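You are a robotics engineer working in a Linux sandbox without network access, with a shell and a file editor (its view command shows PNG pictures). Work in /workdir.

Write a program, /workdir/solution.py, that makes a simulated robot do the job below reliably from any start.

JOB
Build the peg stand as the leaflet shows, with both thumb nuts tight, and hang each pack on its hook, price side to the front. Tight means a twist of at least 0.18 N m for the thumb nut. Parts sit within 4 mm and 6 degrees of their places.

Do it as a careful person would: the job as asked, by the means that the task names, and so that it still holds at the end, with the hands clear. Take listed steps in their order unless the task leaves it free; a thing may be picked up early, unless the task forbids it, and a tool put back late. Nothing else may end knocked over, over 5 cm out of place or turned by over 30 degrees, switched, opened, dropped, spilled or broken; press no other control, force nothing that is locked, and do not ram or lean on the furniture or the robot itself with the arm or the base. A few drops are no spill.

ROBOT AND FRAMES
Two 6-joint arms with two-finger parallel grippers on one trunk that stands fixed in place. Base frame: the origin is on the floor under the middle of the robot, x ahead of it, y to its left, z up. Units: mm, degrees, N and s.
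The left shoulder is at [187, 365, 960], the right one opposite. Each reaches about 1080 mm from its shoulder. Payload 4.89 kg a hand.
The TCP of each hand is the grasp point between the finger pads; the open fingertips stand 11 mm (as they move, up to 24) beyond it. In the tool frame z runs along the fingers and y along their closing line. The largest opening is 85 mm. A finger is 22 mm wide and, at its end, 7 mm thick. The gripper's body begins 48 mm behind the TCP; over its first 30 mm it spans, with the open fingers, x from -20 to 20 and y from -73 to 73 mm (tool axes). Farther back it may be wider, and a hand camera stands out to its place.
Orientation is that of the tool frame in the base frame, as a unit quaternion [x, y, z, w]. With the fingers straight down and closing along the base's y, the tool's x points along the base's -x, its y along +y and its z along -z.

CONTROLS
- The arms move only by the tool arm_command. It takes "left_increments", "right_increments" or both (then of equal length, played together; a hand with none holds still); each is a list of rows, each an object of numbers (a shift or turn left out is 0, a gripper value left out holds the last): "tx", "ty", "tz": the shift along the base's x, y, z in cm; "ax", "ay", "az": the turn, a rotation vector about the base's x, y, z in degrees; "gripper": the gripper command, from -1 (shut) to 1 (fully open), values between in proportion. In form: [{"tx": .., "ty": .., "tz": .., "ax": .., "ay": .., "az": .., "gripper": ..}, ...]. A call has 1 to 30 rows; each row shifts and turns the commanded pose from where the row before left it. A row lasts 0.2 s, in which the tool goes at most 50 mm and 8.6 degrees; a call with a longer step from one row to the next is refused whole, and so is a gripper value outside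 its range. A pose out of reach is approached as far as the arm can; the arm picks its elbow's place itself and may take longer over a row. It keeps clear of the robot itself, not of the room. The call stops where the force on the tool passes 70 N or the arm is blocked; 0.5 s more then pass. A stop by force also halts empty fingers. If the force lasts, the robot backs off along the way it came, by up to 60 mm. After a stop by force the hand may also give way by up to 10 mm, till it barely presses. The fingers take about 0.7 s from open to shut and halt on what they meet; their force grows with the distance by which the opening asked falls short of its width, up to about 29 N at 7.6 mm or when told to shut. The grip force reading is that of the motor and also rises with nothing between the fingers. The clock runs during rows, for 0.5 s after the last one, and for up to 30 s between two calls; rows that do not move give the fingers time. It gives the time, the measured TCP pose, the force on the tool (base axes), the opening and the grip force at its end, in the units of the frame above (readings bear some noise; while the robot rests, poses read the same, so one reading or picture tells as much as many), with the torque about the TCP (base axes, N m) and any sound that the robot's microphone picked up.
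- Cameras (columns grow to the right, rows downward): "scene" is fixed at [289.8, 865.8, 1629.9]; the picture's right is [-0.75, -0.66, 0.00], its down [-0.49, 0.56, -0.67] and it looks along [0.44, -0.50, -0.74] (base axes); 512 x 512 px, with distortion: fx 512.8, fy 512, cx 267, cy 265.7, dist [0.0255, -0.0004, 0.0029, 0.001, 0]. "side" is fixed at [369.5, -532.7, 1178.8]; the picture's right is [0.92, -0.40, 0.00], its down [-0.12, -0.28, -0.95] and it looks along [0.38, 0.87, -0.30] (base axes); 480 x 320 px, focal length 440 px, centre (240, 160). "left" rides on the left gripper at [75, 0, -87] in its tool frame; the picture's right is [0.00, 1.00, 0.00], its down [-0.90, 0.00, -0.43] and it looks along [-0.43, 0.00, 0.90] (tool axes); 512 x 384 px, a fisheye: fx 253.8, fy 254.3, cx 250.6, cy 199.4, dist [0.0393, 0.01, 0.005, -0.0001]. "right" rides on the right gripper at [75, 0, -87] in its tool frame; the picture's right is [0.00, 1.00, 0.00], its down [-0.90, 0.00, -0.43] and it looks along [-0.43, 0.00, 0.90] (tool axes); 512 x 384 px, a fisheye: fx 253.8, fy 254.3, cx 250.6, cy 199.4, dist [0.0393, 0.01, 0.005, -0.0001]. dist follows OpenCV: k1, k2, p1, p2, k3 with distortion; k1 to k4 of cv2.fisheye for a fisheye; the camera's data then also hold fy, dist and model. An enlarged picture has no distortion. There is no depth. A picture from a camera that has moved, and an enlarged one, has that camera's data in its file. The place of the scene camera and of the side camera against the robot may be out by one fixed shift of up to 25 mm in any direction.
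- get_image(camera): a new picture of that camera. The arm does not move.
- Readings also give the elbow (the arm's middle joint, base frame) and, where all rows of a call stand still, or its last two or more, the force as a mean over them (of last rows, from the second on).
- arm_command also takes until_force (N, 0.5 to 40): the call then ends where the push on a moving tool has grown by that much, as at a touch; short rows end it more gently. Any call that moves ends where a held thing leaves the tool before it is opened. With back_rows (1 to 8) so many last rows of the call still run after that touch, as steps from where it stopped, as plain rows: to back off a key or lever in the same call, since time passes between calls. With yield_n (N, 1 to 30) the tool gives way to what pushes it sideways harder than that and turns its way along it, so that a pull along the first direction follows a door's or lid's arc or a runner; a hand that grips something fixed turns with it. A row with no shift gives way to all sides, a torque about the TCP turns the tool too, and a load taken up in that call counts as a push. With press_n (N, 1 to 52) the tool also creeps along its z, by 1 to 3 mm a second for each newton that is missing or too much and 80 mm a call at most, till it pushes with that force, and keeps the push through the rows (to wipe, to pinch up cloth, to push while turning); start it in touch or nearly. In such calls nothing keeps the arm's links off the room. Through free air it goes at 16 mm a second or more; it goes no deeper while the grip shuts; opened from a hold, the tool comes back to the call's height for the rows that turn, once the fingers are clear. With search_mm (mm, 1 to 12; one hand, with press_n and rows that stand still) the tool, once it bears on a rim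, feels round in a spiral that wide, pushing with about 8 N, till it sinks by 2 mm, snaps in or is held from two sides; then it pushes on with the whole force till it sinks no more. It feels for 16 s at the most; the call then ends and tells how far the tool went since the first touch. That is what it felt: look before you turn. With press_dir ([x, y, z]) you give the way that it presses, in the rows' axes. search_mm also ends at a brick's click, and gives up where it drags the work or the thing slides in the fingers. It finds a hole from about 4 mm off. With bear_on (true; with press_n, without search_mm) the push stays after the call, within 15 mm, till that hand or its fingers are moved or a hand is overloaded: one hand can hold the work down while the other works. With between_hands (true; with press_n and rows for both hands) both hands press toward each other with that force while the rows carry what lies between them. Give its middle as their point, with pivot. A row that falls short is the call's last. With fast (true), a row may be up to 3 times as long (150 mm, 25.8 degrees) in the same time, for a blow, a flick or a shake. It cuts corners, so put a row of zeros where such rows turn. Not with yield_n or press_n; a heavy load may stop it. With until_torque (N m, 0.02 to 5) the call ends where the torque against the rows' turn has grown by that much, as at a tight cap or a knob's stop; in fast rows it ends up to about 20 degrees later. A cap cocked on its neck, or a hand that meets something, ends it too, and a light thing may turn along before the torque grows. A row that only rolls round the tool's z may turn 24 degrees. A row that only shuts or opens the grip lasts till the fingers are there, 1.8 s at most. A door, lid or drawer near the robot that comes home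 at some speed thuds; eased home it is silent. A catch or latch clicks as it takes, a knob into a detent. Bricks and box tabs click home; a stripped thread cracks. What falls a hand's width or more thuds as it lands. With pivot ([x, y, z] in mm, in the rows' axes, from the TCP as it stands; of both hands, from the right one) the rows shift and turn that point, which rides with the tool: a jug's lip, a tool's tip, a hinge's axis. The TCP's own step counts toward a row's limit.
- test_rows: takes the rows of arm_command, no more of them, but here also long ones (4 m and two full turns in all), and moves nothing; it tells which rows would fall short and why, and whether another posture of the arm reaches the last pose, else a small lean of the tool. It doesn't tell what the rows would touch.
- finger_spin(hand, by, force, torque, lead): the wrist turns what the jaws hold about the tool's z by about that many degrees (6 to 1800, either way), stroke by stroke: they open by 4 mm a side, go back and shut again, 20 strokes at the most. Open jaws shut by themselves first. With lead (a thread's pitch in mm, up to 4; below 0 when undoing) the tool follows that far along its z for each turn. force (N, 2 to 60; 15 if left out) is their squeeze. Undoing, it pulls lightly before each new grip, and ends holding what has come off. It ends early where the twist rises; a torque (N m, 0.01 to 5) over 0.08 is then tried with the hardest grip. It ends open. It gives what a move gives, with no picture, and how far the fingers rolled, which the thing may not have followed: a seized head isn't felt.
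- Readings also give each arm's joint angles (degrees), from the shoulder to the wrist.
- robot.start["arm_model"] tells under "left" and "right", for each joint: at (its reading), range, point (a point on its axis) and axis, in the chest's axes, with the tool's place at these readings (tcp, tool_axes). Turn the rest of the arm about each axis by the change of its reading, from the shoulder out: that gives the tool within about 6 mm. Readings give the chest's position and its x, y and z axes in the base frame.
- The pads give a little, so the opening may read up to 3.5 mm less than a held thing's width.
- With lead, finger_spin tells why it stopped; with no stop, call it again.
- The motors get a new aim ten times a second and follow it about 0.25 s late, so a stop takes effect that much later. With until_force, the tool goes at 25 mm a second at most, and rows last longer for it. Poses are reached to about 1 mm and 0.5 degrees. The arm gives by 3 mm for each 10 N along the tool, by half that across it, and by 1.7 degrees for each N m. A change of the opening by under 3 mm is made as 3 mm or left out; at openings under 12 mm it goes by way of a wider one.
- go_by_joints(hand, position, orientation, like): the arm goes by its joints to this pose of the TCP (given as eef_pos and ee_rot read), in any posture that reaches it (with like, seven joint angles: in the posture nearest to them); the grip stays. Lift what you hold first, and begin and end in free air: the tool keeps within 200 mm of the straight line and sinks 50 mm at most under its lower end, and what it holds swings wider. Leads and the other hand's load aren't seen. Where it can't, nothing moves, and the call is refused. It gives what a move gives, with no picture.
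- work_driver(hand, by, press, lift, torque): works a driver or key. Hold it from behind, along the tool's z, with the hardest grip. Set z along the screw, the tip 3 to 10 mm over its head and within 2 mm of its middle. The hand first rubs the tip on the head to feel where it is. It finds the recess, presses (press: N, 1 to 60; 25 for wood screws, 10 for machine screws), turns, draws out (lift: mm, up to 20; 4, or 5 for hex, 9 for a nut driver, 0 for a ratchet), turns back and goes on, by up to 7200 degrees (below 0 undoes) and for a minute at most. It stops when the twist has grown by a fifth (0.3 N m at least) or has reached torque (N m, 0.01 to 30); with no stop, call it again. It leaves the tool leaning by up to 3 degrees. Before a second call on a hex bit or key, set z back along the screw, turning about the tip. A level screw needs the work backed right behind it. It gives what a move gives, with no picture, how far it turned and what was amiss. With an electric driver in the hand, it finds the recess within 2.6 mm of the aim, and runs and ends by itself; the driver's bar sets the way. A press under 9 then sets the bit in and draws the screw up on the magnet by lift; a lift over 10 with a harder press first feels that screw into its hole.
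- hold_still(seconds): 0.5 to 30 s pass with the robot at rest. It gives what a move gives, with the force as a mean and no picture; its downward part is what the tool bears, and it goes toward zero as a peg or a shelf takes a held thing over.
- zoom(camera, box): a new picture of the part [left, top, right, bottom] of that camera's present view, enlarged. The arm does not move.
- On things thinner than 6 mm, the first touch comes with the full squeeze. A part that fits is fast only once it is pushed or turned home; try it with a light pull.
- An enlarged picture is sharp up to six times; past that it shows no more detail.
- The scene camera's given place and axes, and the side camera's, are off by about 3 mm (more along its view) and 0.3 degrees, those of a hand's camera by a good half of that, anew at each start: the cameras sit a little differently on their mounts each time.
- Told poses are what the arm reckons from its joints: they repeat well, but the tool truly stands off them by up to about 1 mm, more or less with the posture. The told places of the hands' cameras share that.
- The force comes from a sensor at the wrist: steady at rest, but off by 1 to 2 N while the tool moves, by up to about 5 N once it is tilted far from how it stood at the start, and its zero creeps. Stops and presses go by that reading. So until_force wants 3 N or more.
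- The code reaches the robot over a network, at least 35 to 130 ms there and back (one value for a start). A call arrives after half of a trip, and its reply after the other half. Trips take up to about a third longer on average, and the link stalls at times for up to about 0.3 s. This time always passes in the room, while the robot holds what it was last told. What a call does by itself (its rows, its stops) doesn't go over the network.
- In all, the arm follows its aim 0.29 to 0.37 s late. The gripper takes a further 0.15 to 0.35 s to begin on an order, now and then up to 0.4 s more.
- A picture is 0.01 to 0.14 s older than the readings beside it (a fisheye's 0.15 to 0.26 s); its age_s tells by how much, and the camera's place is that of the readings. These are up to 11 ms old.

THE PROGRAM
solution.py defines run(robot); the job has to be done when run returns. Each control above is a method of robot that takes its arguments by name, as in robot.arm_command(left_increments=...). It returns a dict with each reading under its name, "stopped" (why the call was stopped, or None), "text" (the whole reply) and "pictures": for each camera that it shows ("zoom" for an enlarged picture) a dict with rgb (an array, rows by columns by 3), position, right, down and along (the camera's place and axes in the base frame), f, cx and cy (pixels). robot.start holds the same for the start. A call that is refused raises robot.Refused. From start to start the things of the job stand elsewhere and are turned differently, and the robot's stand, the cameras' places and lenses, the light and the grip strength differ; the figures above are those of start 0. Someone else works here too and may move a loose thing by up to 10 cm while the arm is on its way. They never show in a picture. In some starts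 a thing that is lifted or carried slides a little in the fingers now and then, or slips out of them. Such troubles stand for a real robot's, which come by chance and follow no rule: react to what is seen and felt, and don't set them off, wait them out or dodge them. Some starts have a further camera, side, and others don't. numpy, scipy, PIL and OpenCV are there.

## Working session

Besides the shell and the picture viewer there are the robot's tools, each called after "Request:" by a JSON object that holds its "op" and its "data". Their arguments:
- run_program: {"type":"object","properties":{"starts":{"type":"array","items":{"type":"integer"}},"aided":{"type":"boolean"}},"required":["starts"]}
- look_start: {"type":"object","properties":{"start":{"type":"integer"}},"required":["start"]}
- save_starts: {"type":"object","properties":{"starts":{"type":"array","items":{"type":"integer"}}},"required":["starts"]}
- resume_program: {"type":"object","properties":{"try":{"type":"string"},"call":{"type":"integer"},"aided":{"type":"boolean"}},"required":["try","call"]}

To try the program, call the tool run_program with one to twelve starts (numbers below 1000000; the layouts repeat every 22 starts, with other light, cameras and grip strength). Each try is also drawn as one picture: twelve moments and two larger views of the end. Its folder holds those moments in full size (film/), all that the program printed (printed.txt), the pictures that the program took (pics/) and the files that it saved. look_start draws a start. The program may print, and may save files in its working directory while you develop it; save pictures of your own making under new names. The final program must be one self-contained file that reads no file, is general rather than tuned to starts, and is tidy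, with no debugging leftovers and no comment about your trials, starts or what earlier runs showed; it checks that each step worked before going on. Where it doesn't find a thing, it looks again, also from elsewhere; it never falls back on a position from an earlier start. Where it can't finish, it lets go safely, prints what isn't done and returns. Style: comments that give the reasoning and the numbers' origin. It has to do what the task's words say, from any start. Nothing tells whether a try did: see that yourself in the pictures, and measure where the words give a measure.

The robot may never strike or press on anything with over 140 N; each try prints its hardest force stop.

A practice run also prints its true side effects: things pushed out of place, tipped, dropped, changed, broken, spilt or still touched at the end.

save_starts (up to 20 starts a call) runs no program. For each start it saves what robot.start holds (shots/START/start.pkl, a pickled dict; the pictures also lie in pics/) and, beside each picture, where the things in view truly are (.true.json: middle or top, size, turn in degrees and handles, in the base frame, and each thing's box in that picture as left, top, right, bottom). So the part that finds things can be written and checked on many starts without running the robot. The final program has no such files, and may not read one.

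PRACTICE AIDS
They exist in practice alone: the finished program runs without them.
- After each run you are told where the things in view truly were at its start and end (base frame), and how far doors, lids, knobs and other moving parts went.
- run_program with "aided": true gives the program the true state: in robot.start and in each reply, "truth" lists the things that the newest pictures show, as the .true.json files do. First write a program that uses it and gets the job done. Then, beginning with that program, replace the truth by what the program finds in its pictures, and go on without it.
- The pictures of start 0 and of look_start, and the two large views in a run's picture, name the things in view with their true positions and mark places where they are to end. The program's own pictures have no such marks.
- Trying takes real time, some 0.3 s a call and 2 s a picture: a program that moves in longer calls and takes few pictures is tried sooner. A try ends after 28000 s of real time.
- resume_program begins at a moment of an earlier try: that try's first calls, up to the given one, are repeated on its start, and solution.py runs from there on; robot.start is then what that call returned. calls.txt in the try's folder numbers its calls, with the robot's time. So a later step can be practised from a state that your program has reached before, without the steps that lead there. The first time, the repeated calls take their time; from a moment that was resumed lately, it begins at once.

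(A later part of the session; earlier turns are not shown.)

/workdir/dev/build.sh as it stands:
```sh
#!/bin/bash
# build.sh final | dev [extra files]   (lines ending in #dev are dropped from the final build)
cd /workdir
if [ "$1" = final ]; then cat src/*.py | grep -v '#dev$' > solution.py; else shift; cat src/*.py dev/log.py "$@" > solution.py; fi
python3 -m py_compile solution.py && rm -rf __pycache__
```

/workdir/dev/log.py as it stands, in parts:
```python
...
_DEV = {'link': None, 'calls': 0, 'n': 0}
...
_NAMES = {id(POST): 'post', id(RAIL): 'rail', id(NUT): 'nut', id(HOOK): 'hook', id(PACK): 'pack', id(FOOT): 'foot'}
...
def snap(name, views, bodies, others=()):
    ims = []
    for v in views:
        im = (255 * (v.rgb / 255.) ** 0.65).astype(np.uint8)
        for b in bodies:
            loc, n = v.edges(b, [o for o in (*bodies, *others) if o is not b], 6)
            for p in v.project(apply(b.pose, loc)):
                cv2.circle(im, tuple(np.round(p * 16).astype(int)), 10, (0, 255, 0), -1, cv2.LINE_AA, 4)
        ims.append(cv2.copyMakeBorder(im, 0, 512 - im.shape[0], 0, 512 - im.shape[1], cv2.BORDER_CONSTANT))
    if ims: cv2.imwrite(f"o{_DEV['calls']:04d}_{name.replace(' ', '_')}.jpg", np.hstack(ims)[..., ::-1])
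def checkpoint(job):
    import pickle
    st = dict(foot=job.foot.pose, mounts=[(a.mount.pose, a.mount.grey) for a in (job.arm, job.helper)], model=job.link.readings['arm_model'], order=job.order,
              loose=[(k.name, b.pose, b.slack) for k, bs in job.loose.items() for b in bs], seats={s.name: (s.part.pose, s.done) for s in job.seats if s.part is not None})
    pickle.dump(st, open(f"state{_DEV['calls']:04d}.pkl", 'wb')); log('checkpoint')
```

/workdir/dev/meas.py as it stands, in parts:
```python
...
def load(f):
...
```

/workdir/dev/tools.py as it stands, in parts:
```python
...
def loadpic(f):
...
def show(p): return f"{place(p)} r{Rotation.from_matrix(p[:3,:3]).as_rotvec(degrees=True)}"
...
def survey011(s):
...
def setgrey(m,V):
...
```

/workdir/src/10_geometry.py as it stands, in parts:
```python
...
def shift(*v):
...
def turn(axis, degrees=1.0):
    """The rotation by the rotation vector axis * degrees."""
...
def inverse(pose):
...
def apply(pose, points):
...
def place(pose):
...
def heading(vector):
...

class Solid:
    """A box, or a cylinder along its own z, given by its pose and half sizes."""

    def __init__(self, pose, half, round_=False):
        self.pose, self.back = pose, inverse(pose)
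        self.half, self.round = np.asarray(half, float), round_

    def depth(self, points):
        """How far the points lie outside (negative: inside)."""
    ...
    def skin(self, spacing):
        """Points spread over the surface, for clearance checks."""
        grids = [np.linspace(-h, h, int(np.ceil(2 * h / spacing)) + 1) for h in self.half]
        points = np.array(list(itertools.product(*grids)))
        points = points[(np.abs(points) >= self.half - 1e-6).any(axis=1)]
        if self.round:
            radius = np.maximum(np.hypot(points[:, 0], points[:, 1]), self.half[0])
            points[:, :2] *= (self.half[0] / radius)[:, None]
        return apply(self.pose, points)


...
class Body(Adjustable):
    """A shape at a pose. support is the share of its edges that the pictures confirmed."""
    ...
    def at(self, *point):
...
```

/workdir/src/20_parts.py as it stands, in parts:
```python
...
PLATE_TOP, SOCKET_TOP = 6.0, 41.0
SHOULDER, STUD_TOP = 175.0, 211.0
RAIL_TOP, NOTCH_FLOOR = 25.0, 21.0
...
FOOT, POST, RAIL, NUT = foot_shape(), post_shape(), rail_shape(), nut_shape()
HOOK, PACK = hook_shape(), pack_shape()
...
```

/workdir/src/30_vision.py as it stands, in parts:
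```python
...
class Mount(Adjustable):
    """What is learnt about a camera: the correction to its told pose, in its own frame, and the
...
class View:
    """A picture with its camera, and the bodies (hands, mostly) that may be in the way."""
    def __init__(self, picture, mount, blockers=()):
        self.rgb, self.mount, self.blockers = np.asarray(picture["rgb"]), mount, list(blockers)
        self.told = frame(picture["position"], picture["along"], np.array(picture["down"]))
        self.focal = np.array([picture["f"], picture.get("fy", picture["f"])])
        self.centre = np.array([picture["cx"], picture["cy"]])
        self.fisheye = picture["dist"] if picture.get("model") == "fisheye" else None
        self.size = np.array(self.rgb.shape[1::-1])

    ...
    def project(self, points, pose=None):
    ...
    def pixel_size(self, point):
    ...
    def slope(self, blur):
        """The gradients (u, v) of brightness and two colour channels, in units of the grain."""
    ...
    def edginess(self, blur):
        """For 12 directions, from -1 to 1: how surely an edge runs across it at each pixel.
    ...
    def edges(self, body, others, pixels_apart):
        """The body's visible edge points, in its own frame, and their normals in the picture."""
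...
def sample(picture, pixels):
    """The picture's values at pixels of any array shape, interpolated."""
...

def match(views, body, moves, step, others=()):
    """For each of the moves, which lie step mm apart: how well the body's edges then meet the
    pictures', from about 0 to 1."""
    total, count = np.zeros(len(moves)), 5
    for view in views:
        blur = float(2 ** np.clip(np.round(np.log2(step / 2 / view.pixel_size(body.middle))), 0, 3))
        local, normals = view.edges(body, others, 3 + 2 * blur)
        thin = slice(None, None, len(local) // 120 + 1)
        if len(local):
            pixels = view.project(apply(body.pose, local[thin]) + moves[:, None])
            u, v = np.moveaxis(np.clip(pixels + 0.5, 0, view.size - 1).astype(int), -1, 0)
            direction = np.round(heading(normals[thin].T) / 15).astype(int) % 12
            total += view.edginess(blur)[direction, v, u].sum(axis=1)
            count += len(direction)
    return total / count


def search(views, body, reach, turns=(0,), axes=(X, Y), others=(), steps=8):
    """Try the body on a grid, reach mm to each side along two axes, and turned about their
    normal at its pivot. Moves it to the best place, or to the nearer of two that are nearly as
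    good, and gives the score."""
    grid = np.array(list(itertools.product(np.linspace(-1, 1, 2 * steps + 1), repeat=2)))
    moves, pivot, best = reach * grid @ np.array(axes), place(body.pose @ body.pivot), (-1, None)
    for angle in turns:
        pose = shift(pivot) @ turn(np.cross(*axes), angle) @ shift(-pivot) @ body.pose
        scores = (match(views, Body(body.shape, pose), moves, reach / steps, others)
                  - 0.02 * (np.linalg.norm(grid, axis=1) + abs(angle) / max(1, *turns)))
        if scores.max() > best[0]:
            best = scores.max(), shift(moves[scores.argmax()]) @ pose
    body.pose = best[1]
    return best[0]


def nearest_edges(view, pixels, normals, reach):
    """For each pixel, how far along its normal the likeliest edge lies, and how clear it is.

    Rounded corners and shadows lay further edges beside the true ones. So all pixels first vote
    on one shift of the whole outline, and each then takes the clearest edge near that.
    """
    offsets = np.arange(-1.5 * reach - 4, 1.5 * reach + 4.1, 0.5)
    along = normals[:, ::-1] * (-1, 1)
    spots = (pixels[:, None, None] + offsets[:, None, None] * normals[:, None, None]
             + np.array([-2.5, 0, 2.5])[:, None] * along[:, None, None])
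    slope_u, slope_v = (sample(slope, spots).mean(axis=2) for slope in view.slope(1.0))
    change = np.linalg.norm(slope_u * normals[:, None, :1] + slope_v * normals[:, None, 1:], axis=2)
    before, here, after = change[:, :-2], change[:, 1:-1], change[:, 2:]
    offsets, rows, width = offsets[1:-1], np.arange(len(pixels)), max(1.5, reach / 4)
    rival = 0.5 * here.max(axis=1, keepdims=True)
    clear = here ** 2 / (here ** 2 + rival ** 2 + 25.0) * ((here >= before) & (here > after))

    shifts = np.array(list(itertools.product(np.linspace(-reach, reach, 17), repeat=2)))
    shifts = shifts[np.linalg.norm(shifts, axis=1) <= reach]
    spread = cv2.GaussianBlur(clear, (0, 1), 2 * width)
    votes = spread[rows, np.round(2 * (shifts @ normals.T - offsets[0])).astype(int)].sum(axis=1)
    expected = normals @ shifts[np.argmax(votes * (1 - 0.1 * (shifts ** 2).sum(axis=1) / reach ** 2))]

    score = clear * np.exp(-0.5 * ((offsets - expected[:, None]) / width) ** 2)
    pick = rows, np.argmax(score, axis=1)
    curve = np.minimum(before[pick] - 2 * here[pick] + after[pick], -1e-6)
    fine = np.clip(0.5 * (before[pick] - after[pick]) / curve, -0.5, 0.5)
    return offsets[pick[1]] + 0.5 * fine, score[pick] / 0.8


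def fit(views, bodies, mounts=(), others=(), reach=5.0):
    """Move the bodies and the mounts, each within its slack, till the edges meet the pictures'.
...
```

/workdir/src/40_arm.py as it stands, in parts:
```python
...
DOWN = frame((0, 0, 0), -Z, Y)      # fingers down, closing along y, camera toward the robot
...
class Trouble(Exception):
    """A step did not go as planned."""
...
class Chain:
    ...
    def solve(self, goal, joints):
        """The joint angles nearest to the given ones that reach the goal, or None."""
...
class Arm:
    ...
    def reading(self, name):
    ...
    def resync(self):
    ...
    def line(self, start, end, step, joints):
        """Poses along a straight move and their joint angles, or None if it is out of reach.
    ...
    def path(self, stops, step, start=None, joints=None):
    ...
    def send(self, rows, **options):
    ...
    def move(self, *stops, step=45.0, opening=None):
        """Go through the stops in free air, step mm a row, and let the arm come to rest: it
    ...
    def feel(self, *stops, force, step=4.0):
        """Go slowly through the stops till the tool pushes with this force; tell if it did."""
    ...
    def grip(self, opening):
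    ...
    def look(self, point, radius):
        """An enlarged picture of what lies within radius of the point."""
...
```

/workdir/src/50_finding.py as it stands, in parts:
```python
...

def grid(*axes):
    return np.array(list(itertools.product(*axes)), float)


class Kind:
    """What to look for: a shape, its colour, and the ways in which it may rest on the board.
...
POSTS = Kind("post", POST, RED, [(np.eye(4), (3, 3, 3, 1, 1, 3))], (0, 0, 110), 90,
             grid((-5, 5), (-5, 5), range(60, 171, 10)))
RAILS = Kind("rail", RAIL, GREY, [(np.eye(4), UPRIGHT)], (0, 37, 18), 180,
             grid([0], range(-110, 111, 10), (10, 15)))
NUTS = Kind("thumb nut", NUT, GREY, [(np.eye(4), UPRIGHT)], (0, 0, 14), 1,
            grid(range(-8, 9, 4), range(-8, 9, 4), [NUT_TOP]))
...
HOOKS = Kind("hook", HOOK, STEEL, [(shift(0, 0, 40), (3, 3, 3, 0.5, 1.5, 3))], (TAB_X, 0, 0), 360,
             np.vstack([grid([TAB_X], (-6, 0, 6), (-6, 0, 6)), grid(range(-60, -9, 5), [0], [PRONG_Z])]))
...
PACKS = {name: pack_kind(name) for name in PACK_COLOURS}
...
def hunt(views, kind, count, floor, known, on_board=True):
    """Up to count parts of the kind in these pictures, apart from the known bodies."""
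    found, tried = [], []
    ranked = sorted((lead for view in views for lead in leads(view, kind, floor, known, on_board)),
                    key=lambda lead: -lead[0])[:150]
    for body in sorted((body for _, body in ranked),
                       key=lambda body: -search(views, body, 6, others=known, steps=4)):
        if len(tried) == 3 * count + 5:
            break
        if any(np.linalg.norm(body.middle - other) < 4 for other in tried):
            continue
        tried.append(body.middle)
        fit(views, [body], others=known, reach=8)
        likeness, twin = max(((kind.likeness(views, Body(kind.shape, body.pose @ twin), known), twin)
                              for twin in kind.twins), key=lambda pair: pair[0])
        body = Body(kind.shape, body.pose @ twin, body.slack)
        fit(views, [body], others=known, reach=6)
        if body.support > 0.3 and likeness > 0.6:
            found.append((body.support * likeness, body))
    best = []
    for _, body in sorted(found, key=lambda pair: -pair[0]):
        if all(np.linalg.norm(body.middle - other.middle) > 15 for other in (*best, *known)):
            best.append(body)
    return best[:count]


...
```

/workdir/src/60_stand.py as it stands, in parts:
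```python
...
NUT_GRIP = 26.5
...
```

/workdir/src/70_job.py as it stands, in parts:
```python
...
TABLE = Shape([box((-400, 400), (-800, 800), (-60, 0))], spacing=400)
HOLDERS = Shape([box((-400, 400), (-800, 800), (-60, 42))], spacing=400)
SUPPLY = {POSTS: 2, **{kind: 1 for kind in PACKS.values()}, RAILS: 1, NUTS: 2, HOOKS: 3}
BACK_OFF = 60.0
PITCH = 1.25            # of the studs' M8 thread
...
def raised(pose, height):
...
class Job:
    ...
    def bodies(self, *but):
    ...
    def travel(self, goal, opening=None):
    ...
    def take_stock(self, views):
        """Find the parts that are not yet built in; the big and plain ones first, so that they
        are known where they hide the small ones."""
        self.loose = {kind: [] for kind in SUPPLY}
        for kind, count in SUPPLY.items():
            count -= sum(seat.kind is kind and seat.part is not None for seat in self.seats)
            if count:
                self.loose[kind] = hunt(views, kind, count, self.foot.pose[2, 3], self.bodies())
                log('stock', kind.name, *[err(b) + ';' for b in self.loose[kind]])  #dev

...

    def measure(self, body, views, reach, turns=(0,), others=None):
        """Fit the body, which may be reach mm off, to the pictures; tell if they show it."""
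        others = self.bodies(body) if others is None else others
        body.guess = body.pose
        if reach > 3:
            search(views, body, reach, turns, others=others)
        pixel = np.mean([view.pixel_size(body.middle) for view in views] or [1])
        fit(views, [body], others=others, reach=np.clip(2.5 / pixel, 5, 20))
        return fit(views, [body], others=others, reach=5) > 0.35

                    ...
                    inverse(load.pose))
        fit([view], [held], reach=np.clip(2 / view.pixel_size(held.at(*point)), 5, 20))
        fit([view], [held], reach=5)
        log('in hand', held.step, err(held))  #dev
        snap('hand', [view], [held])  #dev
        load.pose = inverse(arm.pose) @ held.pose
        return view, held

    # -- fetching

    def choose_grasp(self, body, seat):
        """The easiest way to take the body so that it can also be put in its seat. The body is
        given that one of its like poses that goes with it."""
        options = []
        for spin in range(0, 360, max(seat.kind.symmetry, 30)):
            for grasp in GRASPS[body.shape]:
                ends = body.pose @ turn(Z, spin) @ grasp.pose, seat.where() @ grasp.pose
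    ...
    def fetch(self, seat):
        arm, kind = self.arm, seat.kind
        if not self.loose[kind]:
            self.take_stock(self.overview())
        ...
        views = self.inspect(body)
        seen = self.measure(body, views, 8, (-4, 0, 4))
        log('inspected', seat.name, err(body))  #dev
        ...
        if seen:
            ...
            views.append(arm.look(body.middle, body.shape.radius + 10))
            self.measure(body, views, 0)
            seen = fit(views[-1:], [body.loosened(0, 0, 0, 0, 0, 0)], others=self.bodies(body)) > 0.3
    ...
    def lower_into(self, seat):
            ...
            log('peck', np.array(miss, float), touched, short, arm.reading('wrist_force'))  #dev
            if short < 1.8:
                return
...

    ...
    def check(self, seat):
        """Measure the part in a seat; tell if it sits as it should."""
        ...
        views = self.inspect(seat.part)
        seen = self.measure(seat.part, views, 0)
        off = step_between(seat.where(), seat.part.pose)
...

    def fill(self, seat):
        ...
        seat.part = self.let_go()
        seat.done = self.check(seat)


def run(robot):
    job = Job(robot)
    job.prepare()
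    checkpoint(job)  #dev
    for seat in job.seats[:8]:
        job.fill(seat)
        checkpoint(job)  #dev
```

View /workdir/v/a.png

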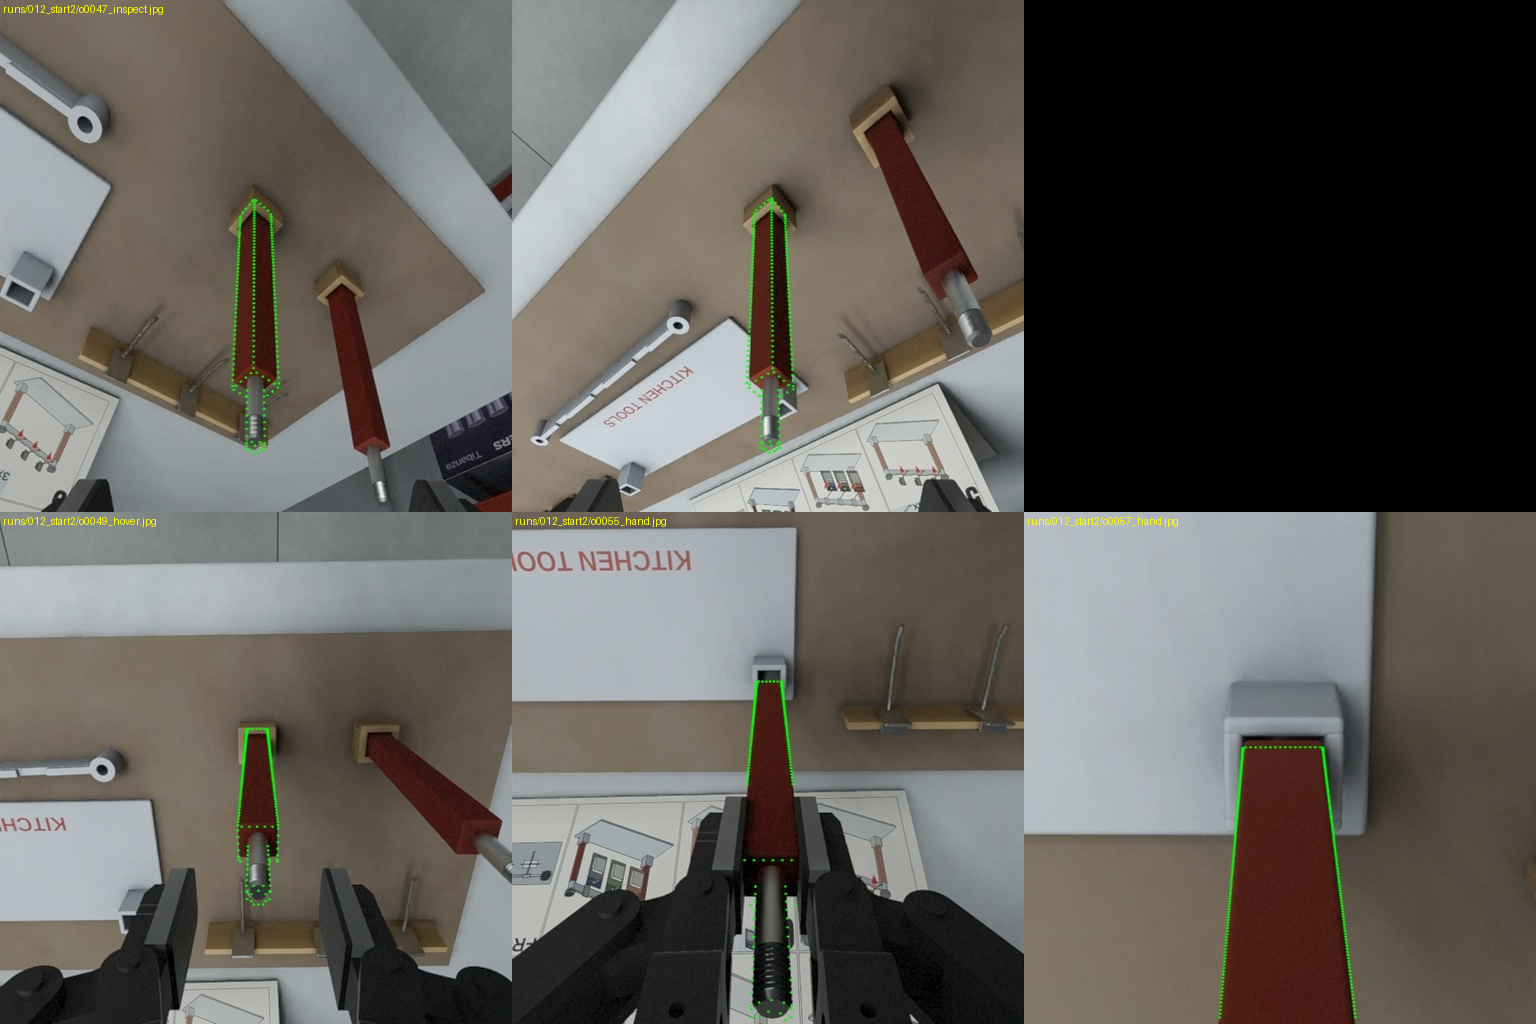

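```bash
cd /workdir && df -h . | tail -1 && du -sh runs && python3 - <<'E'
p='src/30_vision.py'; s=open(p).read()
a=s.index("def match("); b=s.index("def nearest_edges")
s=s[:a]+'''def match(views, body, moves, step, others=()):
    """For each of the moves, which lie step mm apart: how well the body's edges then meet the
    pictures', from about 0 to 1."""
    total, count = np.zeros(len(moves)), 5
    for view in views:
        blur = float(2 ** np.clip(np.round(np.log2(step / 2 / view.pixel_size(body.middle))), 0, 3))
        local, normals = view.edges(body, others, 3 + 2 * blur)
        direction = np.round(heading(normals.T) / 15).astype(int) % 12
        # At most 16 points for each direction, so that a long part's ends have their say.
        keep = [index for group in (np.flatnonzero(direction == way) for way in range(12))
                for index in group[::len(group) // 16 + 1]]
        if keep:
            pixels = view.project(apply(body.pose, local[keep]) + moves[:, None])
            u, v = np.moveaxis(np.clip(pixels + 0.5, 0, view.size - 1).astype(int), -1, 0)
            total += view.edginess(blur)[direction[keep], v, u].sum(axis=1)
            count += len(keep)
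    return total / count


def search(views, body, reach, axes=(X, Y, Z), turns=(0 * Z,), others=(), steps=8):
    """Try the body on a grid, reach mm to each side along the axes, and turned at its pivot by
    each of the rotation vectors. Moves it to the best place, or to the nearer of two that are
    nearly as good, and gives the score."""
    spots = grid(*[np.linspace(-1, 1, 2 * steps + 1)] * len(axes))
    moves, pivot, best = reach * spots @ np.array(axes), place(body.pose @ body.pivot), (-1, None)
    for vector, size in zip(turns, np.linalg.norm(turns, axis=1)):
        pose = shift(pivot) @ turn(vector) @ shift(-pivot) @ body.pose
        scores = (match(views, Body(body.shape, pose), moves, reach / steps, others)
                  - 0.02 * (np.linalg.norm(spots, axis=1) + size / max(1, np.abs(turns).max())))
        if scores.max() > best[0]:
            best = scores.max(), shift(moves[scores.argmax()]) @ pose
    body.pose = best[1]
    return best[0]


'''+s[b:]
open(p,'w').write(s)
p='src/50_finding.py'; s=open(p).read()
s=s.replace('''def grid(*axes):
    return np.array(list(itertools.product(*axes)), float)


''','')
s=s.replace("search(views, body, 6, others=known, steps=4)","search(views, body, 6, (X, Y), others=known, steps=4)")
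open(p,'w').write(s)
p='src/10_geometry.py'; s=open(p).read()
s=s.replace('''class Solid:''','''def grid(*axes):
    return np.array(list(itertools.product(*axes)), float)


class Solid:''')
s=s.replace('''        grids = [np.linspace(-h, h, int(np.ceil(2 * h / spacing)) + 1) for h in self.half]
        points = np.array(list(itertools.product(*grids)))
''','''        points = grid(*(np.linspace(-h, h, int(np.ceil(2 * h / spacing)) + 1) for h in self.half))
''')
open(p,'w').write(s)
p='src/30_vision.py'; s=open(p).read()
s=s.replace("shifts = np.array(list(itertools.product(np.linspace(-reach, reach, 17), repeat=2)))","shifts = grid(*[np.linspace(-reach, reach, 17)] * 2)")
open(p,'w').write(s)
p='src/40_arm.py'; s=open(p).read()
open(p,'w').write(s)
p='dev/log.py'; s=open(p).read()
s=s.replace("""    if ims: cv2.imwrite(""","""    import pickle
    pack = lambda b: (_NAMES.get(id(b.shape)) or b.shape.opening, b.pose, b.guess, b.slack, b.pivot)
    pickle.dump(dict(views=[(v.told, v.focal, v.mount.pose, v.mount.grey, [pack(b) for b in v.blockers]) for v in views], bodies=[pack(b) for b in bodies], others=[pack(b) for b in others if b not in bodies],
                     truth=_DEV['link'].readings.get('truth')), open(f"o{_DEV['calls']:04d}_{name.replace(' ', '_')}.pkl", 'wb'))
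    if ims: cv2.imwrite(""")
s+='''_hand_shape = hand_shape
def hand_shape(opening):
    shape = _hand_shape(opening); shape.opening = opening
    return shape
'''
open(p,'w').write(s)
E
cat >> dev/tools.py <<'E'
def log(*a): pass
def snap(*a): pass
def err(*a): return ''
import pickle
SH=dict(post=POST,rail=RAIL,nut=NUT,hook=HOOK,pack=PACK,foot=FOOT)
def unpack(t):
    b=Body(SH[t[0]] if t[0] in SH else hand_shape(t[0]),t[1],t[3],t[4]); b.guess=t[2]; return b
@functools.lru_cache(None)
def picindex(d): return [(f,json.load(open(f))) for f in sorted(glob.glob(d+'/pics/*.json'))]
def replay(f):
    """views, bodies, others, truth of a snap() pickle"""
    S=pickle.load(open(f.replace('.jpg','.pkl'),'rb')); V=[]; d=os.path.dirname(f)
    for told,focal,mp,grey,bl in S['views']:
        c=[g for g,j in picindex(d) if 'position' in j and np.abs(np.array(j['position'])-told[:3,3]).max()<.02 and abs(j['f']-focal[0])<.5 and np.abs(np.array(j['along'])-told[:3,2]).max()<2e-3]
        m=Mount(); m.pose=mp; m.grey=grey; v=View(loadpic(c[-1]),m,[unpack(b) for b in bl]); v.name=c[-1]; V.append(v)
    return V,[unpack(b) for b in S['bodies']],[unpack(b) for b in S['others']],S['truth']
def terr(b,T):
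    nm=[k for k in SH if SH[k] is b.shape][0]; c=[np.array(t['centre']) for t in T or [] if nm in t['name'].split()]
    return b.middle-min(c,key=lambda c:np.linalg.norm(c-b.middle)) if c else None
E
cat > dev/t6.py <<'E'
exec(open('/workdir/dev/tools.py').read())
import time
for s in map(int,sys.argv[1:]):
    m,V,T=survey011(s); V=V[:6]
    foot=Body(FOOT,shift(860,370,749),(3,3,3,.1,.1,1)); fit(V,[foot],[m],reach=6); setgrey(m,V)
    known=[foot]; out=[]
    for kind,n in ((POSTS,2),*((k,1) for k in PACKS.values()),(RAILS,1),(NUTS,2),(HOOKS,3)):
        t=time.time(); got=hunt(V,kind,n,foot.pose[2,3],known)
        out.append(f"{kind.name[:6]} {time.time()-t:.0f}s "+','.join(f"e{np.linalg.norm(terr(b,T)):.0f}/{b.support:.2f}" for b in got)+(' MISSING' if len(got)<n else ''))
        known+=got
    print(s,' | '.join(out),flush=True)
E
(OMP_NUM_THREADS=1 python3 dev/t6.py 1 2 3 5 & OMP_NUM_THREADS=1 python3 dev/t6.py 6 7 9 10; wait)
```

```text
/dev/vda        252G  1.6G   80G   2% /
166M	runs
6 post 3s e2/0.66,e4/0.67 | orange 2s e2/0.84 | green  2s e2/0.75 | blue p 3s e3/0.79 | rail 9s e2/0.76 | thumb  0s e2/0.74,e2/0.70 | hook 11s e2/0.59,e4/0.58,e3/0.48
1 post 3s e1/0.65,e3/0.68 | orange 2s e3/0.81 | green  2s e2/0.88 | blue p 3s e2/0.88 | rail 10s e1/0.80 | thumb  0s e1/0.75,e1/0.68 | hook 15s e4/0.62,e3/0.58,e3/0.45
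7 post 2s e1/0.71,e3/0.69 | orange 2s e3/0.84 | green  2s e1/0.81 | blue p 3s e3/0.80 | rail 10s e1/0.86 | thumb  0s e1/0.78,e1/0.69 | hook 11s e4/0.74,e2/0.59,e4/0.57
2 post 3s e1/0.67,e1/0.66 | orange 2s e3/0.83 | green  1s e2/0.81 | blue p 3s e1/0.80 | rail 9s e1/0.81 | thumb  0s e1/0.75,e2/0.70 | hook 11s e2/0.65,e2/0.58,e3/0.51
9 post 3s e2/0.68,e3/0.68 | orange 3s e2/0.79 | green  2s e2/0.79 | blue p 4s e1/0.79 | rail 10s e1/0.72 | thumb  1s e2/0.74,e2/0.71 | hook 15s e4/0.65,e2/0.61,e1/0.48
3 post 3s e2/0.65,e3/0.67 | orange 3s e3/0.81 | green  2s e2/0.76 | blue p 3s e2/0.77 | rail 11s e2/0.73 | thumb  1s e1/0.72,e2/0.66 | hook 11s e4/0.59,e3/0.51,e3/0.44
10 post 3s e1/0.65,e5/0.69 | orange 3s e2/0.81 | green  2s e2/0.79 | blue p 3s e2/0.79 | rail 11s e2/0.74 | thumb  1s e1/0.73,e1/0.67 | hook 14s e3/0.62,e2/0.58,e495/0.50
5 post 3s e1/0.72,e2/0.68 | orange 3s e2/0.86 | green  2s e2/0.82 | blue p 4s e2/0.80 | rail 11s e1/0.85 | thumb  1s e2/0.75,e1/0.74 | hook 14s e2/0.65,e2/0.61,e3/0.51
```

```bash
cd /workdir && python3 - <<'E'
p='src/70_job.py'; s=open(p).read()
a=s.index("    def measure(self"); b=s.index("    # -- fetching")
s=s[:a]+'''    def measure(self, body, views, reach=0):
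        """Fit the body, which may be reach mm off, to the pictures; tell if they show it."""
        others = self.bodies(body)
        if reach:
            search(views, body, reach, turns=np.outer((-4, 0, 4), Z), others=others, steps=6)
        search(views, body, 3, others=others, steps=6)
        body.guess = body.pose
        fit(views, [body], others=others, reach=8)
        return fit(views, [body], others=others, reach=4) > 0.35

    def look_in_hand(self, point, radius):
        """Measure how the load sits in the fingers. They hold it on their middle plane, but it
        can slide in that plane and turn about their closing line."""
        arm, load = self.arm, self.arm.load
        view = arm.look(apply(arm.pose @ load.pose, point), radius)
        held = Body(load.shape, arm.pose @ load.pose, (0.7, 0.15, 0.7, 0.2, 1, 0.3),
                    inverse(load.pose))
        fit([view], [held], reach=np.clip(2 / view.pixel_size(held.at(*point)), 5, 20))
        fit([view], [held], reach=5)
        log('in hand', held.step, err(held))  #dev
        snap('hand', [view], [held])  #dev
        load.pose = inverse(arm.pose) @ held.pose
        return view, held

'''+s[b:]
s=s.replace("self.measure(body, views, 8, (-4, 0, 4))","self.measure(body, views, 12)").replace("self.measure(body, views, 0)","self.measure(body, views)").replace("self.measure(seat.part, views, 0)","self.measure(seat.part, views)")
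s=s.replace("""            if count:
                self.loose""","""            # The thin hooks are hard to tell from other things while the posts stand before them.
            if count and (kind is not HOOKS or self.seats):
                self.loose""")
s=s.replace("if short < 1.8:","if short < np.clip(seat.entry - 29, 2, 5):")
s=s.replace("(-60, 42)","(-60, 50)")
s=s.replace("""        seat.done = self.check(seat)
""","""        seat.done = self.check(seat)
        if seat.kind is NUTS:
            self.tighten(seat)

    def twist(self):
        \"\"\"The torque with which the hand turns clockwise, as a mean over five readings.\"\"\"
        readings = []
        for _ in range(5):
            self.arm.send([{}])
            readings.append(self.arm.reading("torque")[2])
        return np.mean(readings)

    def tighten(self, seat):
        arm, nut = self.arm, seat.part
        height = nut.pose[2, 3]
        lowest = self.foot.at(0, 0, PLATE_TOP + SHOULDER + RAIL_TOP)[2]
        centre = place(seat.where())[:2]
        pose = shift(*centre, height + NUT_GRIP) @ DOWN
        pose = pose @ turn(Z, 0)
        joints = arm.chain.solve(pose, arm.joints)
        wound = turn(Z, 165 - (joints[-1] + 180) % 360 + 180) @ DOWN
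        self.travel(shift(*centre, height + NUT_GRIP + 40) @ wound, 38)
        if arm.feel(shift(*centre, height + NUT_GRIP) @ wound, force=5):
            raise Trouble("the fingers met something on their way to the nut")
        log('j6', arm.joints[-1])  #dev
        for stroke in range(12):
            zero = self.twist()
            width = arm.grip(0)
            before = arm.joints[-1]
            reply = arm.send([dict(az=-330 / 14, tz=-PITCH * 330 / 360 / 14 / 10)] * 14, until_torque=0.1)
            turned = before - arm.joints[-1]
            twist = self.twist() - zero
            log('stroke', width, turned, twist, zero, arm.pose[2, 3], arm.reading('wrist_force'), reply['stopped'])  #dev
            while 0.05 < twist < 0.28 and arm.joints[-1] > -172:
                arm.send([dict(az=-float(np.clip((0.3 - twist) / 0.012, 2, 10)))] + [{}])
                twist = self.twist() - zero
                log('  more', arm.joints[-1], twist)  #dev
            arm.grip(38)
            if twist >= 0.28:
                break
            arm.send([dict(az=float(165 - arm.joints[-1]) / 14)] * 14 + [{}])
        arm.resync()
        arm.move(raised(arm.aim, BACK_OFF), step=20)
        nut.pose = shift(*centre, lowest)
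""")
open(p,'w').write(s)
E
dev/build.sh dev && echo ok
```

```text
ok
```

Request:
{"op": "run_program", "data": {"starts": [2], "aided": true}}

```text
start 2: the program crashed; ended at 290 s after 150 calls; force stops 0; side effects: ps nut is still touched; picture: runs/013_start2/film.png
truly, at the start (base frame, mm): stand post middle [710.0, 700.0, 854.0], turned -90.0 degrees; stand post middle [710.0, 610.0, 854.0], turned -90.0 degrees; notched rail middle [731.0, 362.0, 761.0], turned 92.0 degrees; display hook middle [861.0, 745.0, 781.0], turned -90.0 degrees; tea infuser pack middle [855.0, 68.0, 805.0], turned -90.0 degrees; display hook middle [861.0, 670.0, 781.0], turned -90.0 degrees; bottle stopper pack middle [855.0, -19.0, 805.0], turned -90.0 degrees; display hook middle [861.0, 595.0, 781.0], turned -90.0 degrees; oil pourer pack middle [855.0, 155.0, 805.0], turned -90.0 degrees; thumb nut middle [715.0, 130.0, 758.0], turned -90.0 degrees; thumb nut middle [710.0, 64.0, 758.0], turned 40.0 degrees; tea towel middle [773.0, -147.0, 780.0], its own corners [[745.0, -114.0, 745.0], [868.0, -192.0, 745.0], [837.0, -108.0, 745.0], [672.0, -121.0, 745.0]], 17% lying open; blue towel tub middle [790.0, -165.0, 767.0], turned -90.0 degrees
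truly, at the end (base frame, mm): stand post middle [860.0, 240.0, 861.0], turned -90.0 degrees; stand post middle [860.0, 499.0, 860.0], turned -90.0 degrees; notched rail middle [861.0, 369.0, 943.0], turned -90.0 degrees; display hook middle [861.0, 745.0, 781.0], turned -90.0 degrees; tea infuser pack middle [855.0, 68.0, 805.0], turned -90.0 degrees; display hook middle [861.0, 670.0, 781.0], turned -90.0 degrees; bottle stopper pack middle [855.0, -19.0, 805.0], turned -90.0 degrees; display hook middle [861.0, 595.0, 781.0], turned -90.0 degrees; oil pourer pack middle [855.0, 155.0, 805.0], turned -90.0 degrees; thumb nut middle [861.0, 499.0, 971.0], turned -91.0 degrees; thumb nut middle [710.0, 64.0, 758.0], turned 40.0 degrees; stand foot middle [823.0, 370.0, 769.0], turned -90.0 degrees; peg stand leaflet middle [1078.0, 421.0, 873.0], turned -89.0 degrees; brown work board middle [795.0, 370.0, 764.0], turned -90.0 degrees
4.8] s0.85 err[ 0.1 -0.6 -0.2]
[79 155s] in hand [-0.1  0.1  0.  -0.2  0.1  0.1] [859.8 239.8 900.2] s0.86 err[-0.2 -1.2 -0.8]
[81 162s] peck [0. 0.] True 0.27 [ 0.1 -0.1  0.8]
[87 172s] check right post True [-0.5  0.3  0.6  0.   0.1  0.2] [859.6 239.4 860.1] s0.69 err[-0.4 -0.6  0.1]
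[87 172s] checkpoint
[91 180s] inspected rail [730.7 361.2 762.4] s0.84 err[-0.3 -0.8  1.4]
[93 184s] hover True [730.6 361.5 762.5] s0.83 err[-0.4 -0.5  1.5]
[96 191s] gripped 5.90
[100 201s] in hand [ 0.5 -0.5  0.1  0.  -0.2 -0.1] [ 861.2  369.6 1007.5] s0.67 err[ 0.2 -0.4  0.5]
[102 203s] in hand [ 0.1 -0.2  0.1  0.  -0.2  0.1] [860.1 369.7 982.4] s0.68 err[ 0.1 -0.3  0.4]
[104 210s] peck [0. 0.] True 0.93 [-0.5 -0.2 -1. ]
[110 220s] check rail True [ 0.   0.3  1.2  0.  -0.6 -0. ] [860.  369.8 943.4] s0.76 err[-0.  -0.2  1.4]
[110 220s] checkpoint
[114 228s] inspected left thumb nut [714.8 129.5 758.1] s0.48 err[-0.2 -0.5  0.1]
[116 232s] hover True [714.8 129.5 758.1] s0.44 err[-0.2 -0.5  0.1]
[119 239s] gripped 29.90
[122 244s] in hand [-0.3 -0.  -0.3  0.  -0.4 -0. ] [ 860.9  499.4 1003.4] s0.26 err[ 0.9 -0.6 -0.6]
[124 246s] in hand [ 0.3  0.   0.  -0.  -0.1  0. ] [860.4 499.4 978.3] s0.41 err[ 0.4 -0.6  0.3]
[126 250s] peck [0. 0.] True 2.52 [-0.5 -0.3  1.1]
[128 253s] peck [0.9 0. ] True 2.42 [-1.   0.4  1.4]
[130 257s] peck [0.5 0.8] True 2.52 [-0.8 -0.1  1.6]
[132 260s] peck [-0.4  0.8] True 2.52 [-0.5 -0.2  0.9]
[134 263s] peck [-0.9  0. ] True 2.32 [-0.6 -0.1  1.8]
[136 267s] peck [-0.5 -0.8] True 2.52 [-0.3  0.   1.3]
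[138 270s] peck [ 0.5 -0.8] True 2.52 [-0.6  0.   1.6]
[140 273s] peck [1.8 0. ] True 2.42 [-0.7 -0.3  2. ]
[142 277s] peck [0.9 1.6] True 2.62 [-0.3 -0.3  0.9]
[144 280s] peck [-0.9  1.6] True 2.52 [-0.3 -1.1  1.3]
[146 284s] peck [-1.8  0. ] True 2.62 [-0.3 -0.1  1.1]
[148 287s] peck [-0.9 -1.6] True 2.62 [-0.6 -0.3  1.2]
[150 290s] peck [ 0.9 -1.6] True 2.42 [-0.6 -0.2  1.2]
Traceback (most recent call last):
  File "solution.py", line 1508, in run
    job.fill(seat)
    ~~~~~~~~^^^^^^
  File "solution.py", line 1455, in fill
    self.lower_into(seat)
    ~~~~~~~~~~~~~~~^^^^^^
  File "solution.py", line 1433, in lower_into
    raise Trouble(f"the {seat.name} does not go home")
<run_path>.Trouble: the left thumb nut does not go home
```

```bash
cd /workdir && cat > dev/ov.py <<'E'
# ov.py OUT cols run_dir names...  : tiles of all 512-px panels of the snap overlays
import sys,glob,cv2,numpy as np
out,cols,d=sys.argv[1],int(sys.argv[2]),sys.argv[3]; T=[]
for n in sys.argv[4:]:
    for f in sorted(glob.glob(f'{d}/o{int(n):04d}*.jpg' if n.isdigit() else f'{d}/{n}')):
        im=cv2.imread(f)
        if im.shape[0]!=512: im=cv2.resize(im,(512,512))
        for k in range(im.shape[1]//512):
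            t=im[:,k*512:k*512+512].copy(); cv2.putText(t,f.split('/')[-1][:-4],(3,14),0,.45,(0,255,255),1); T.append(t)
while len(T)%cols: T.append(np.zeros_like(T[0]))
M=np.vstack([np.hstack(T[i:i+cols]) for i in range(0,len(T),cols)])
if M.shape[1]>1600: M=cv2.resize(M,None,fx=1600/M.shape[1],fy=1600/M.shape[1],interpolation=cv2.INTER_AREA)
cv2.imwrite(out,M)
E
python3 dev/ov.py v/a.png 3 runs/013_start2 114 116 122 124 102 91 100
```

```text
(no output)
```

View /workdir/v/a.png

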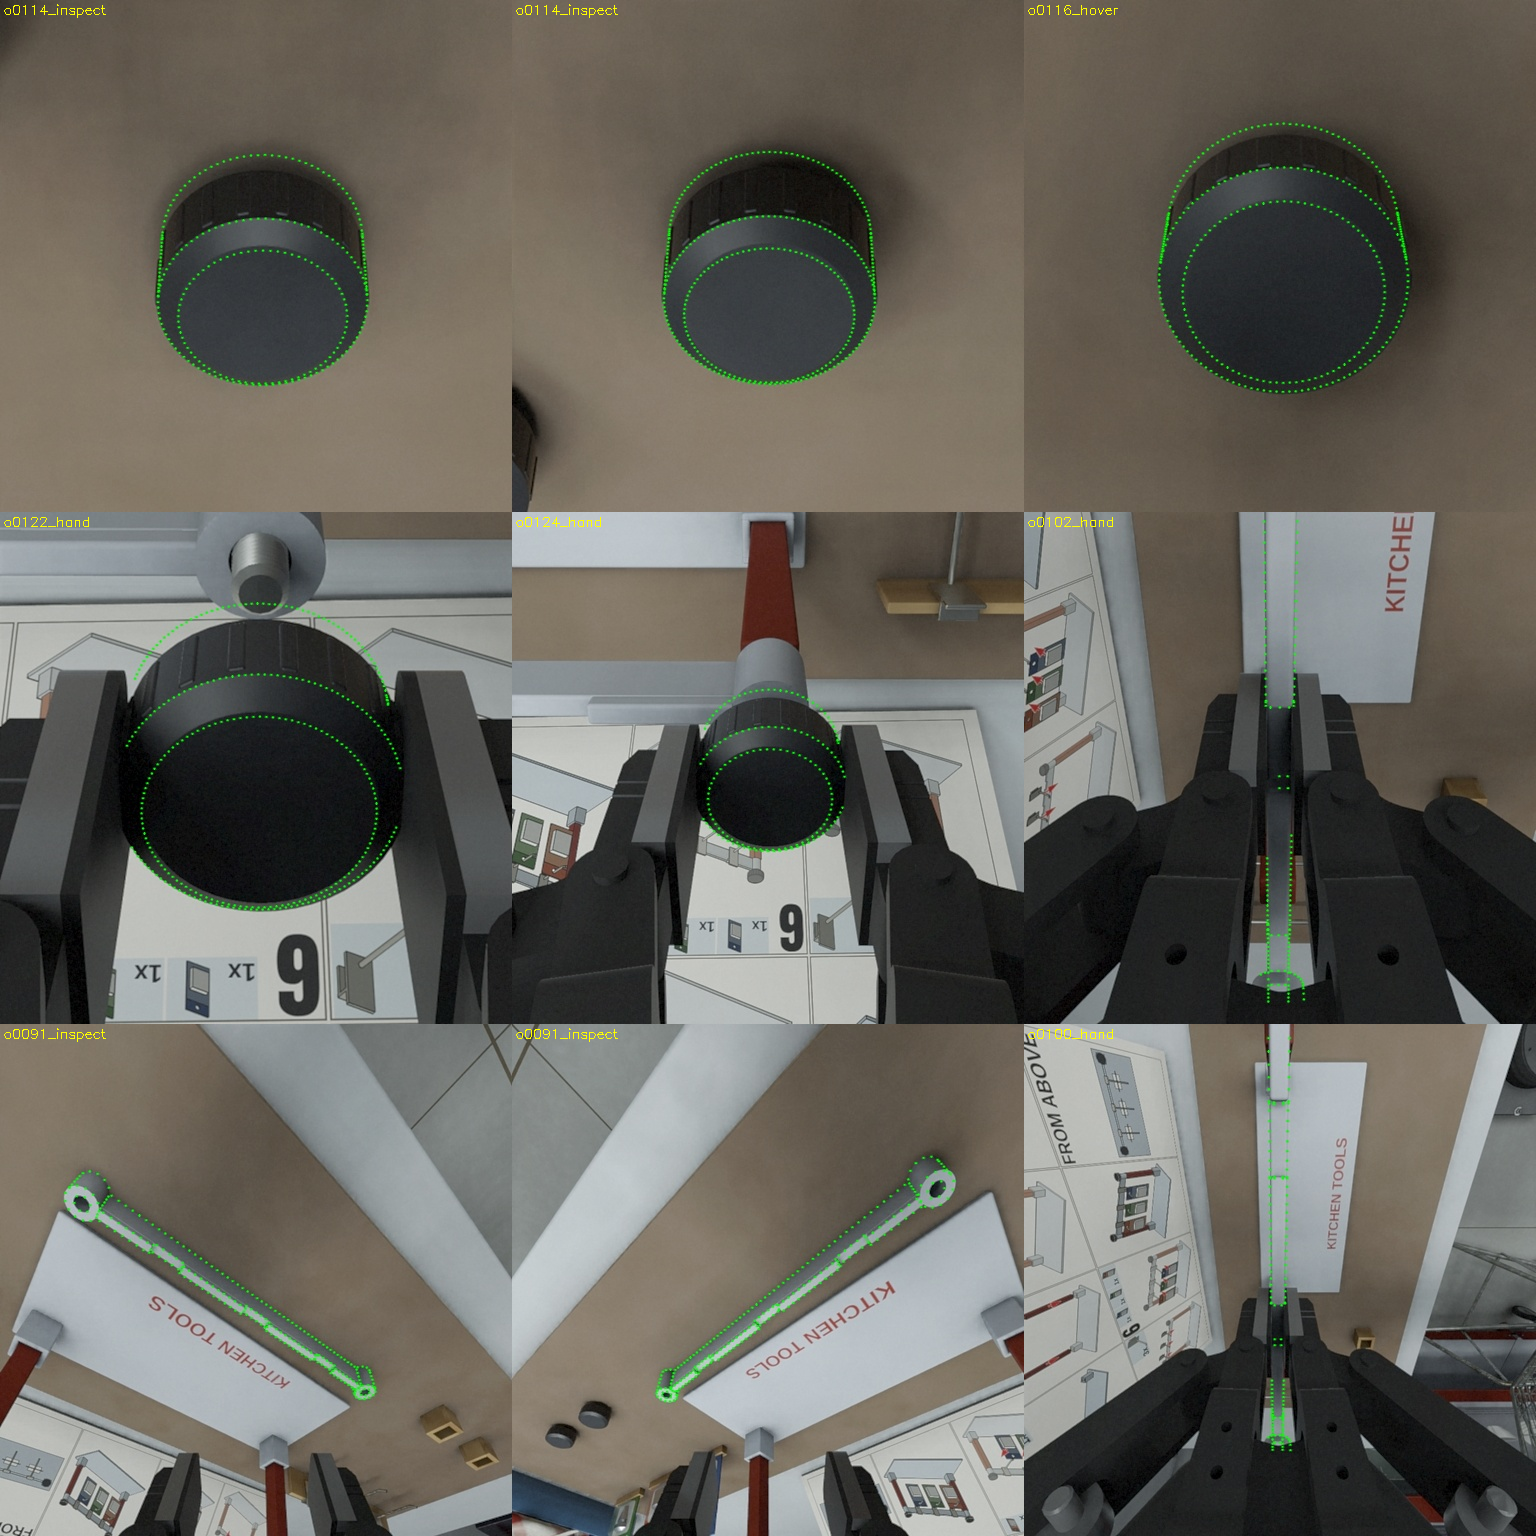

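```bash
cd /workdir && cat > dev/t9.py <<'E'
exec(open('/workdir/dev/tools.py').read())
V=replay('runs/013_start2/o0114_inspect.pkl')[0]+replay('runs/013_start2/o0116_hover.pkl')[0]
b=replay('runs/013_start2/o0116_hover.pkl')[1][0]
c=np.r_[place(b.pose)[:2],748.7]
def score(V,c,z,r,arc):
    s=[]
    for v in V:
        a0=np.radians(heading(place(v.pose)-c)); a=a0+np.radians(arc)
        P=c+np.c_[r*np.cos(a),r*np.sin(a),z+0*a]; T=np.c_[-np.sin(a),np.cos(a),0*a]
        p=v.project(P); t=v.project(P+.01*T)-p; n=t[:,::-1]*(-1,1)/np.linalg.norm(t,axis=1,keepdims=True)
        su,sv=(sample(x,p) for x in v.slope(1.0)); g=np.linalg.norm(su*n[:,:1]+sv*n[:,1:],axis=1); s.append((g/(g+10)).mean())
    return np.mean(s)
for name,arc,zs,rs in (('low',np.linspace(-80,80,60),np.arange(-1,9,.25),np.arange(12,16.5,.25)),('mid',np.linspace(-130,130,90),np.arange(13,20,.25),np.arange(13.5,16.5,.125)),('top',np.linspace(-150,150,90),np.arange(15,21,.25),np.arange(10,13.5,.125))):
    S=np.array([[score(V,c,z,r,arc) for r in rs] for z in zs]); o=np.argsort(-S.ravel())[:4]
    print(name,[(zs[i//len(rs)],rs[i%len(rs)],round(float(S.ravel()[i]),2)) for i in o])
V,B,_,T=replay('runs/013_start2/o0091_inspect.pkl'); b=B[0]; print(show(b.pose))
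for y in (130,-130):
    c=np.r_[b.at(0,y,0)[:2],748.7]
    for name,arc,zs,rs in (('low',np.linspace(-70,70,60),np.arange(-2,4,.25),np.arange(8,11,.25)),('top',np.linspace(-180,180,90),np.arange(22,29,.25),np.arange(8,11,.125)),('hole',np.linspace(-180,180,90),np.arange(22,29,.25),np.arange(3.5,6,.125))):
        S=np.array([[score(V,c,z,r,arc) for r in rs] for z in zs]); o=np.argsort(-S.ravel())[:3]
        print(name,[(zs[i//len(rs)],rs[i%len(rs)],round(float(S.ravel()[i]),2)) for i in o])
E
python3 dev/t9.py | sed 's/np.float64//g'; grep -v peck runs/013_start2/printed.txt | sed -n 8,22p
```

```text
low [((5.5), (15.0), 0.43), ((5.75), (15.0), 0.42), ((6.0), (15.25), 0.4), ((5.25), (15.0), 0.4)]
mid [((17.0), (15.125), 0.59), ((16.75), (15.125), 0.59), ((16.75), (15.0), 0.58), ((17.0), (15.25), 0.56)]
top [((19.0), (12.125), 0.29), ((18.75), (12.0), 0.29), ((18.75), (12.125), 0.28), ((19.0), (12.0), 0.28)]
[730.83 361.28 749.92] r[   1.25    0.23 -177.94]
low [((0.0), (9.25), 0.53), ((0.5), (9.5), 0.53), ((0.25), (9.5), 0.53)]
top [((26.0), (9.625), 0.84), ((26.25), (9.625), 0.84), ((26.0), (9.75), 0.84)]
hole [((26.0), (4.25), 0.9), ((26.0), (4.375), 0.9), ((26.25), (4.25), 0.9)]
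low [((-1.5), (8.0), 0.44), ((-1.25), (8.0), 0.44), ((-1.75), (8.0), 0.44)]
top [((26.25), (9.75), 0.8), ((26.5), (9.75), 0.8), ((26.5), (9.625), 0.8)]
hole [((26.25), (4.375), 0.87), ((26.5), (4.375), 0.87), ((26.25), (4.25), 0.86)]
[40 83s] calibrated 12 [860.  369.2 748.7]r[ 0.  0. -0.] 0.69 [-0.9 -1.8 -2.5]r[-0.4 -0.  -0. ]
[43 87s] order [(('orange', 'green', 'blue'), 0.48), (('green', 'blue', 'orange'), 0.04)]
[43 87s] checkpoint
[47 94s] inspected left post [709.8 609.4 854.1] s0.71 err[-0.2 -0.6  0.1]
[49 98s] hover True [709.7 609.3 854. ] s0.72 err[-0.3 -0.7  0. ]
[52 104s] gripped 16.10
[55 109s] in hand [-0.2  0.3 -0.3 -0.1 -0.4  0.1] [861.3 500.2 924.5] s0.65 err[ 0.3 -0.8 -0.5]
[57 111s] in hand [0.  0.1 0.  0.  0.1 0. ] [860.5 500.4 899.2] s0.67 err[ 0.5 -0.6  0.2]
[65 129s] check left post True [-0.1  0.6  0.1  0.1  0.1 -0.5] [860.1 499.6 859.7] s0.77 err[ 0.1 -0.4 -0.3]
[65 129s] checkpoint
[69 137s] inspected right post [709.9 699.4 854.1] s0.71 err[-0.1 -0.6  0.1]
[71 140s] hover True [709.9 699.4 854.1] s0.74 err[-0.1 -0.6  0.1]
[74 147s] gripped 16.10
[77 153s] in hand [-0.3 -0.2 -0.   0.  -0.4 -0. ] [860.1 239.4 924.8] s0.85 err[ 0.1 -0.6 -0.2]
[79 155s] in hand [-0.1  0.1  0.  -0.2  0.1  0.1] [859.8 239.8 900.2] s0.86 err[-0.2 -1.2 -0.8]
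```

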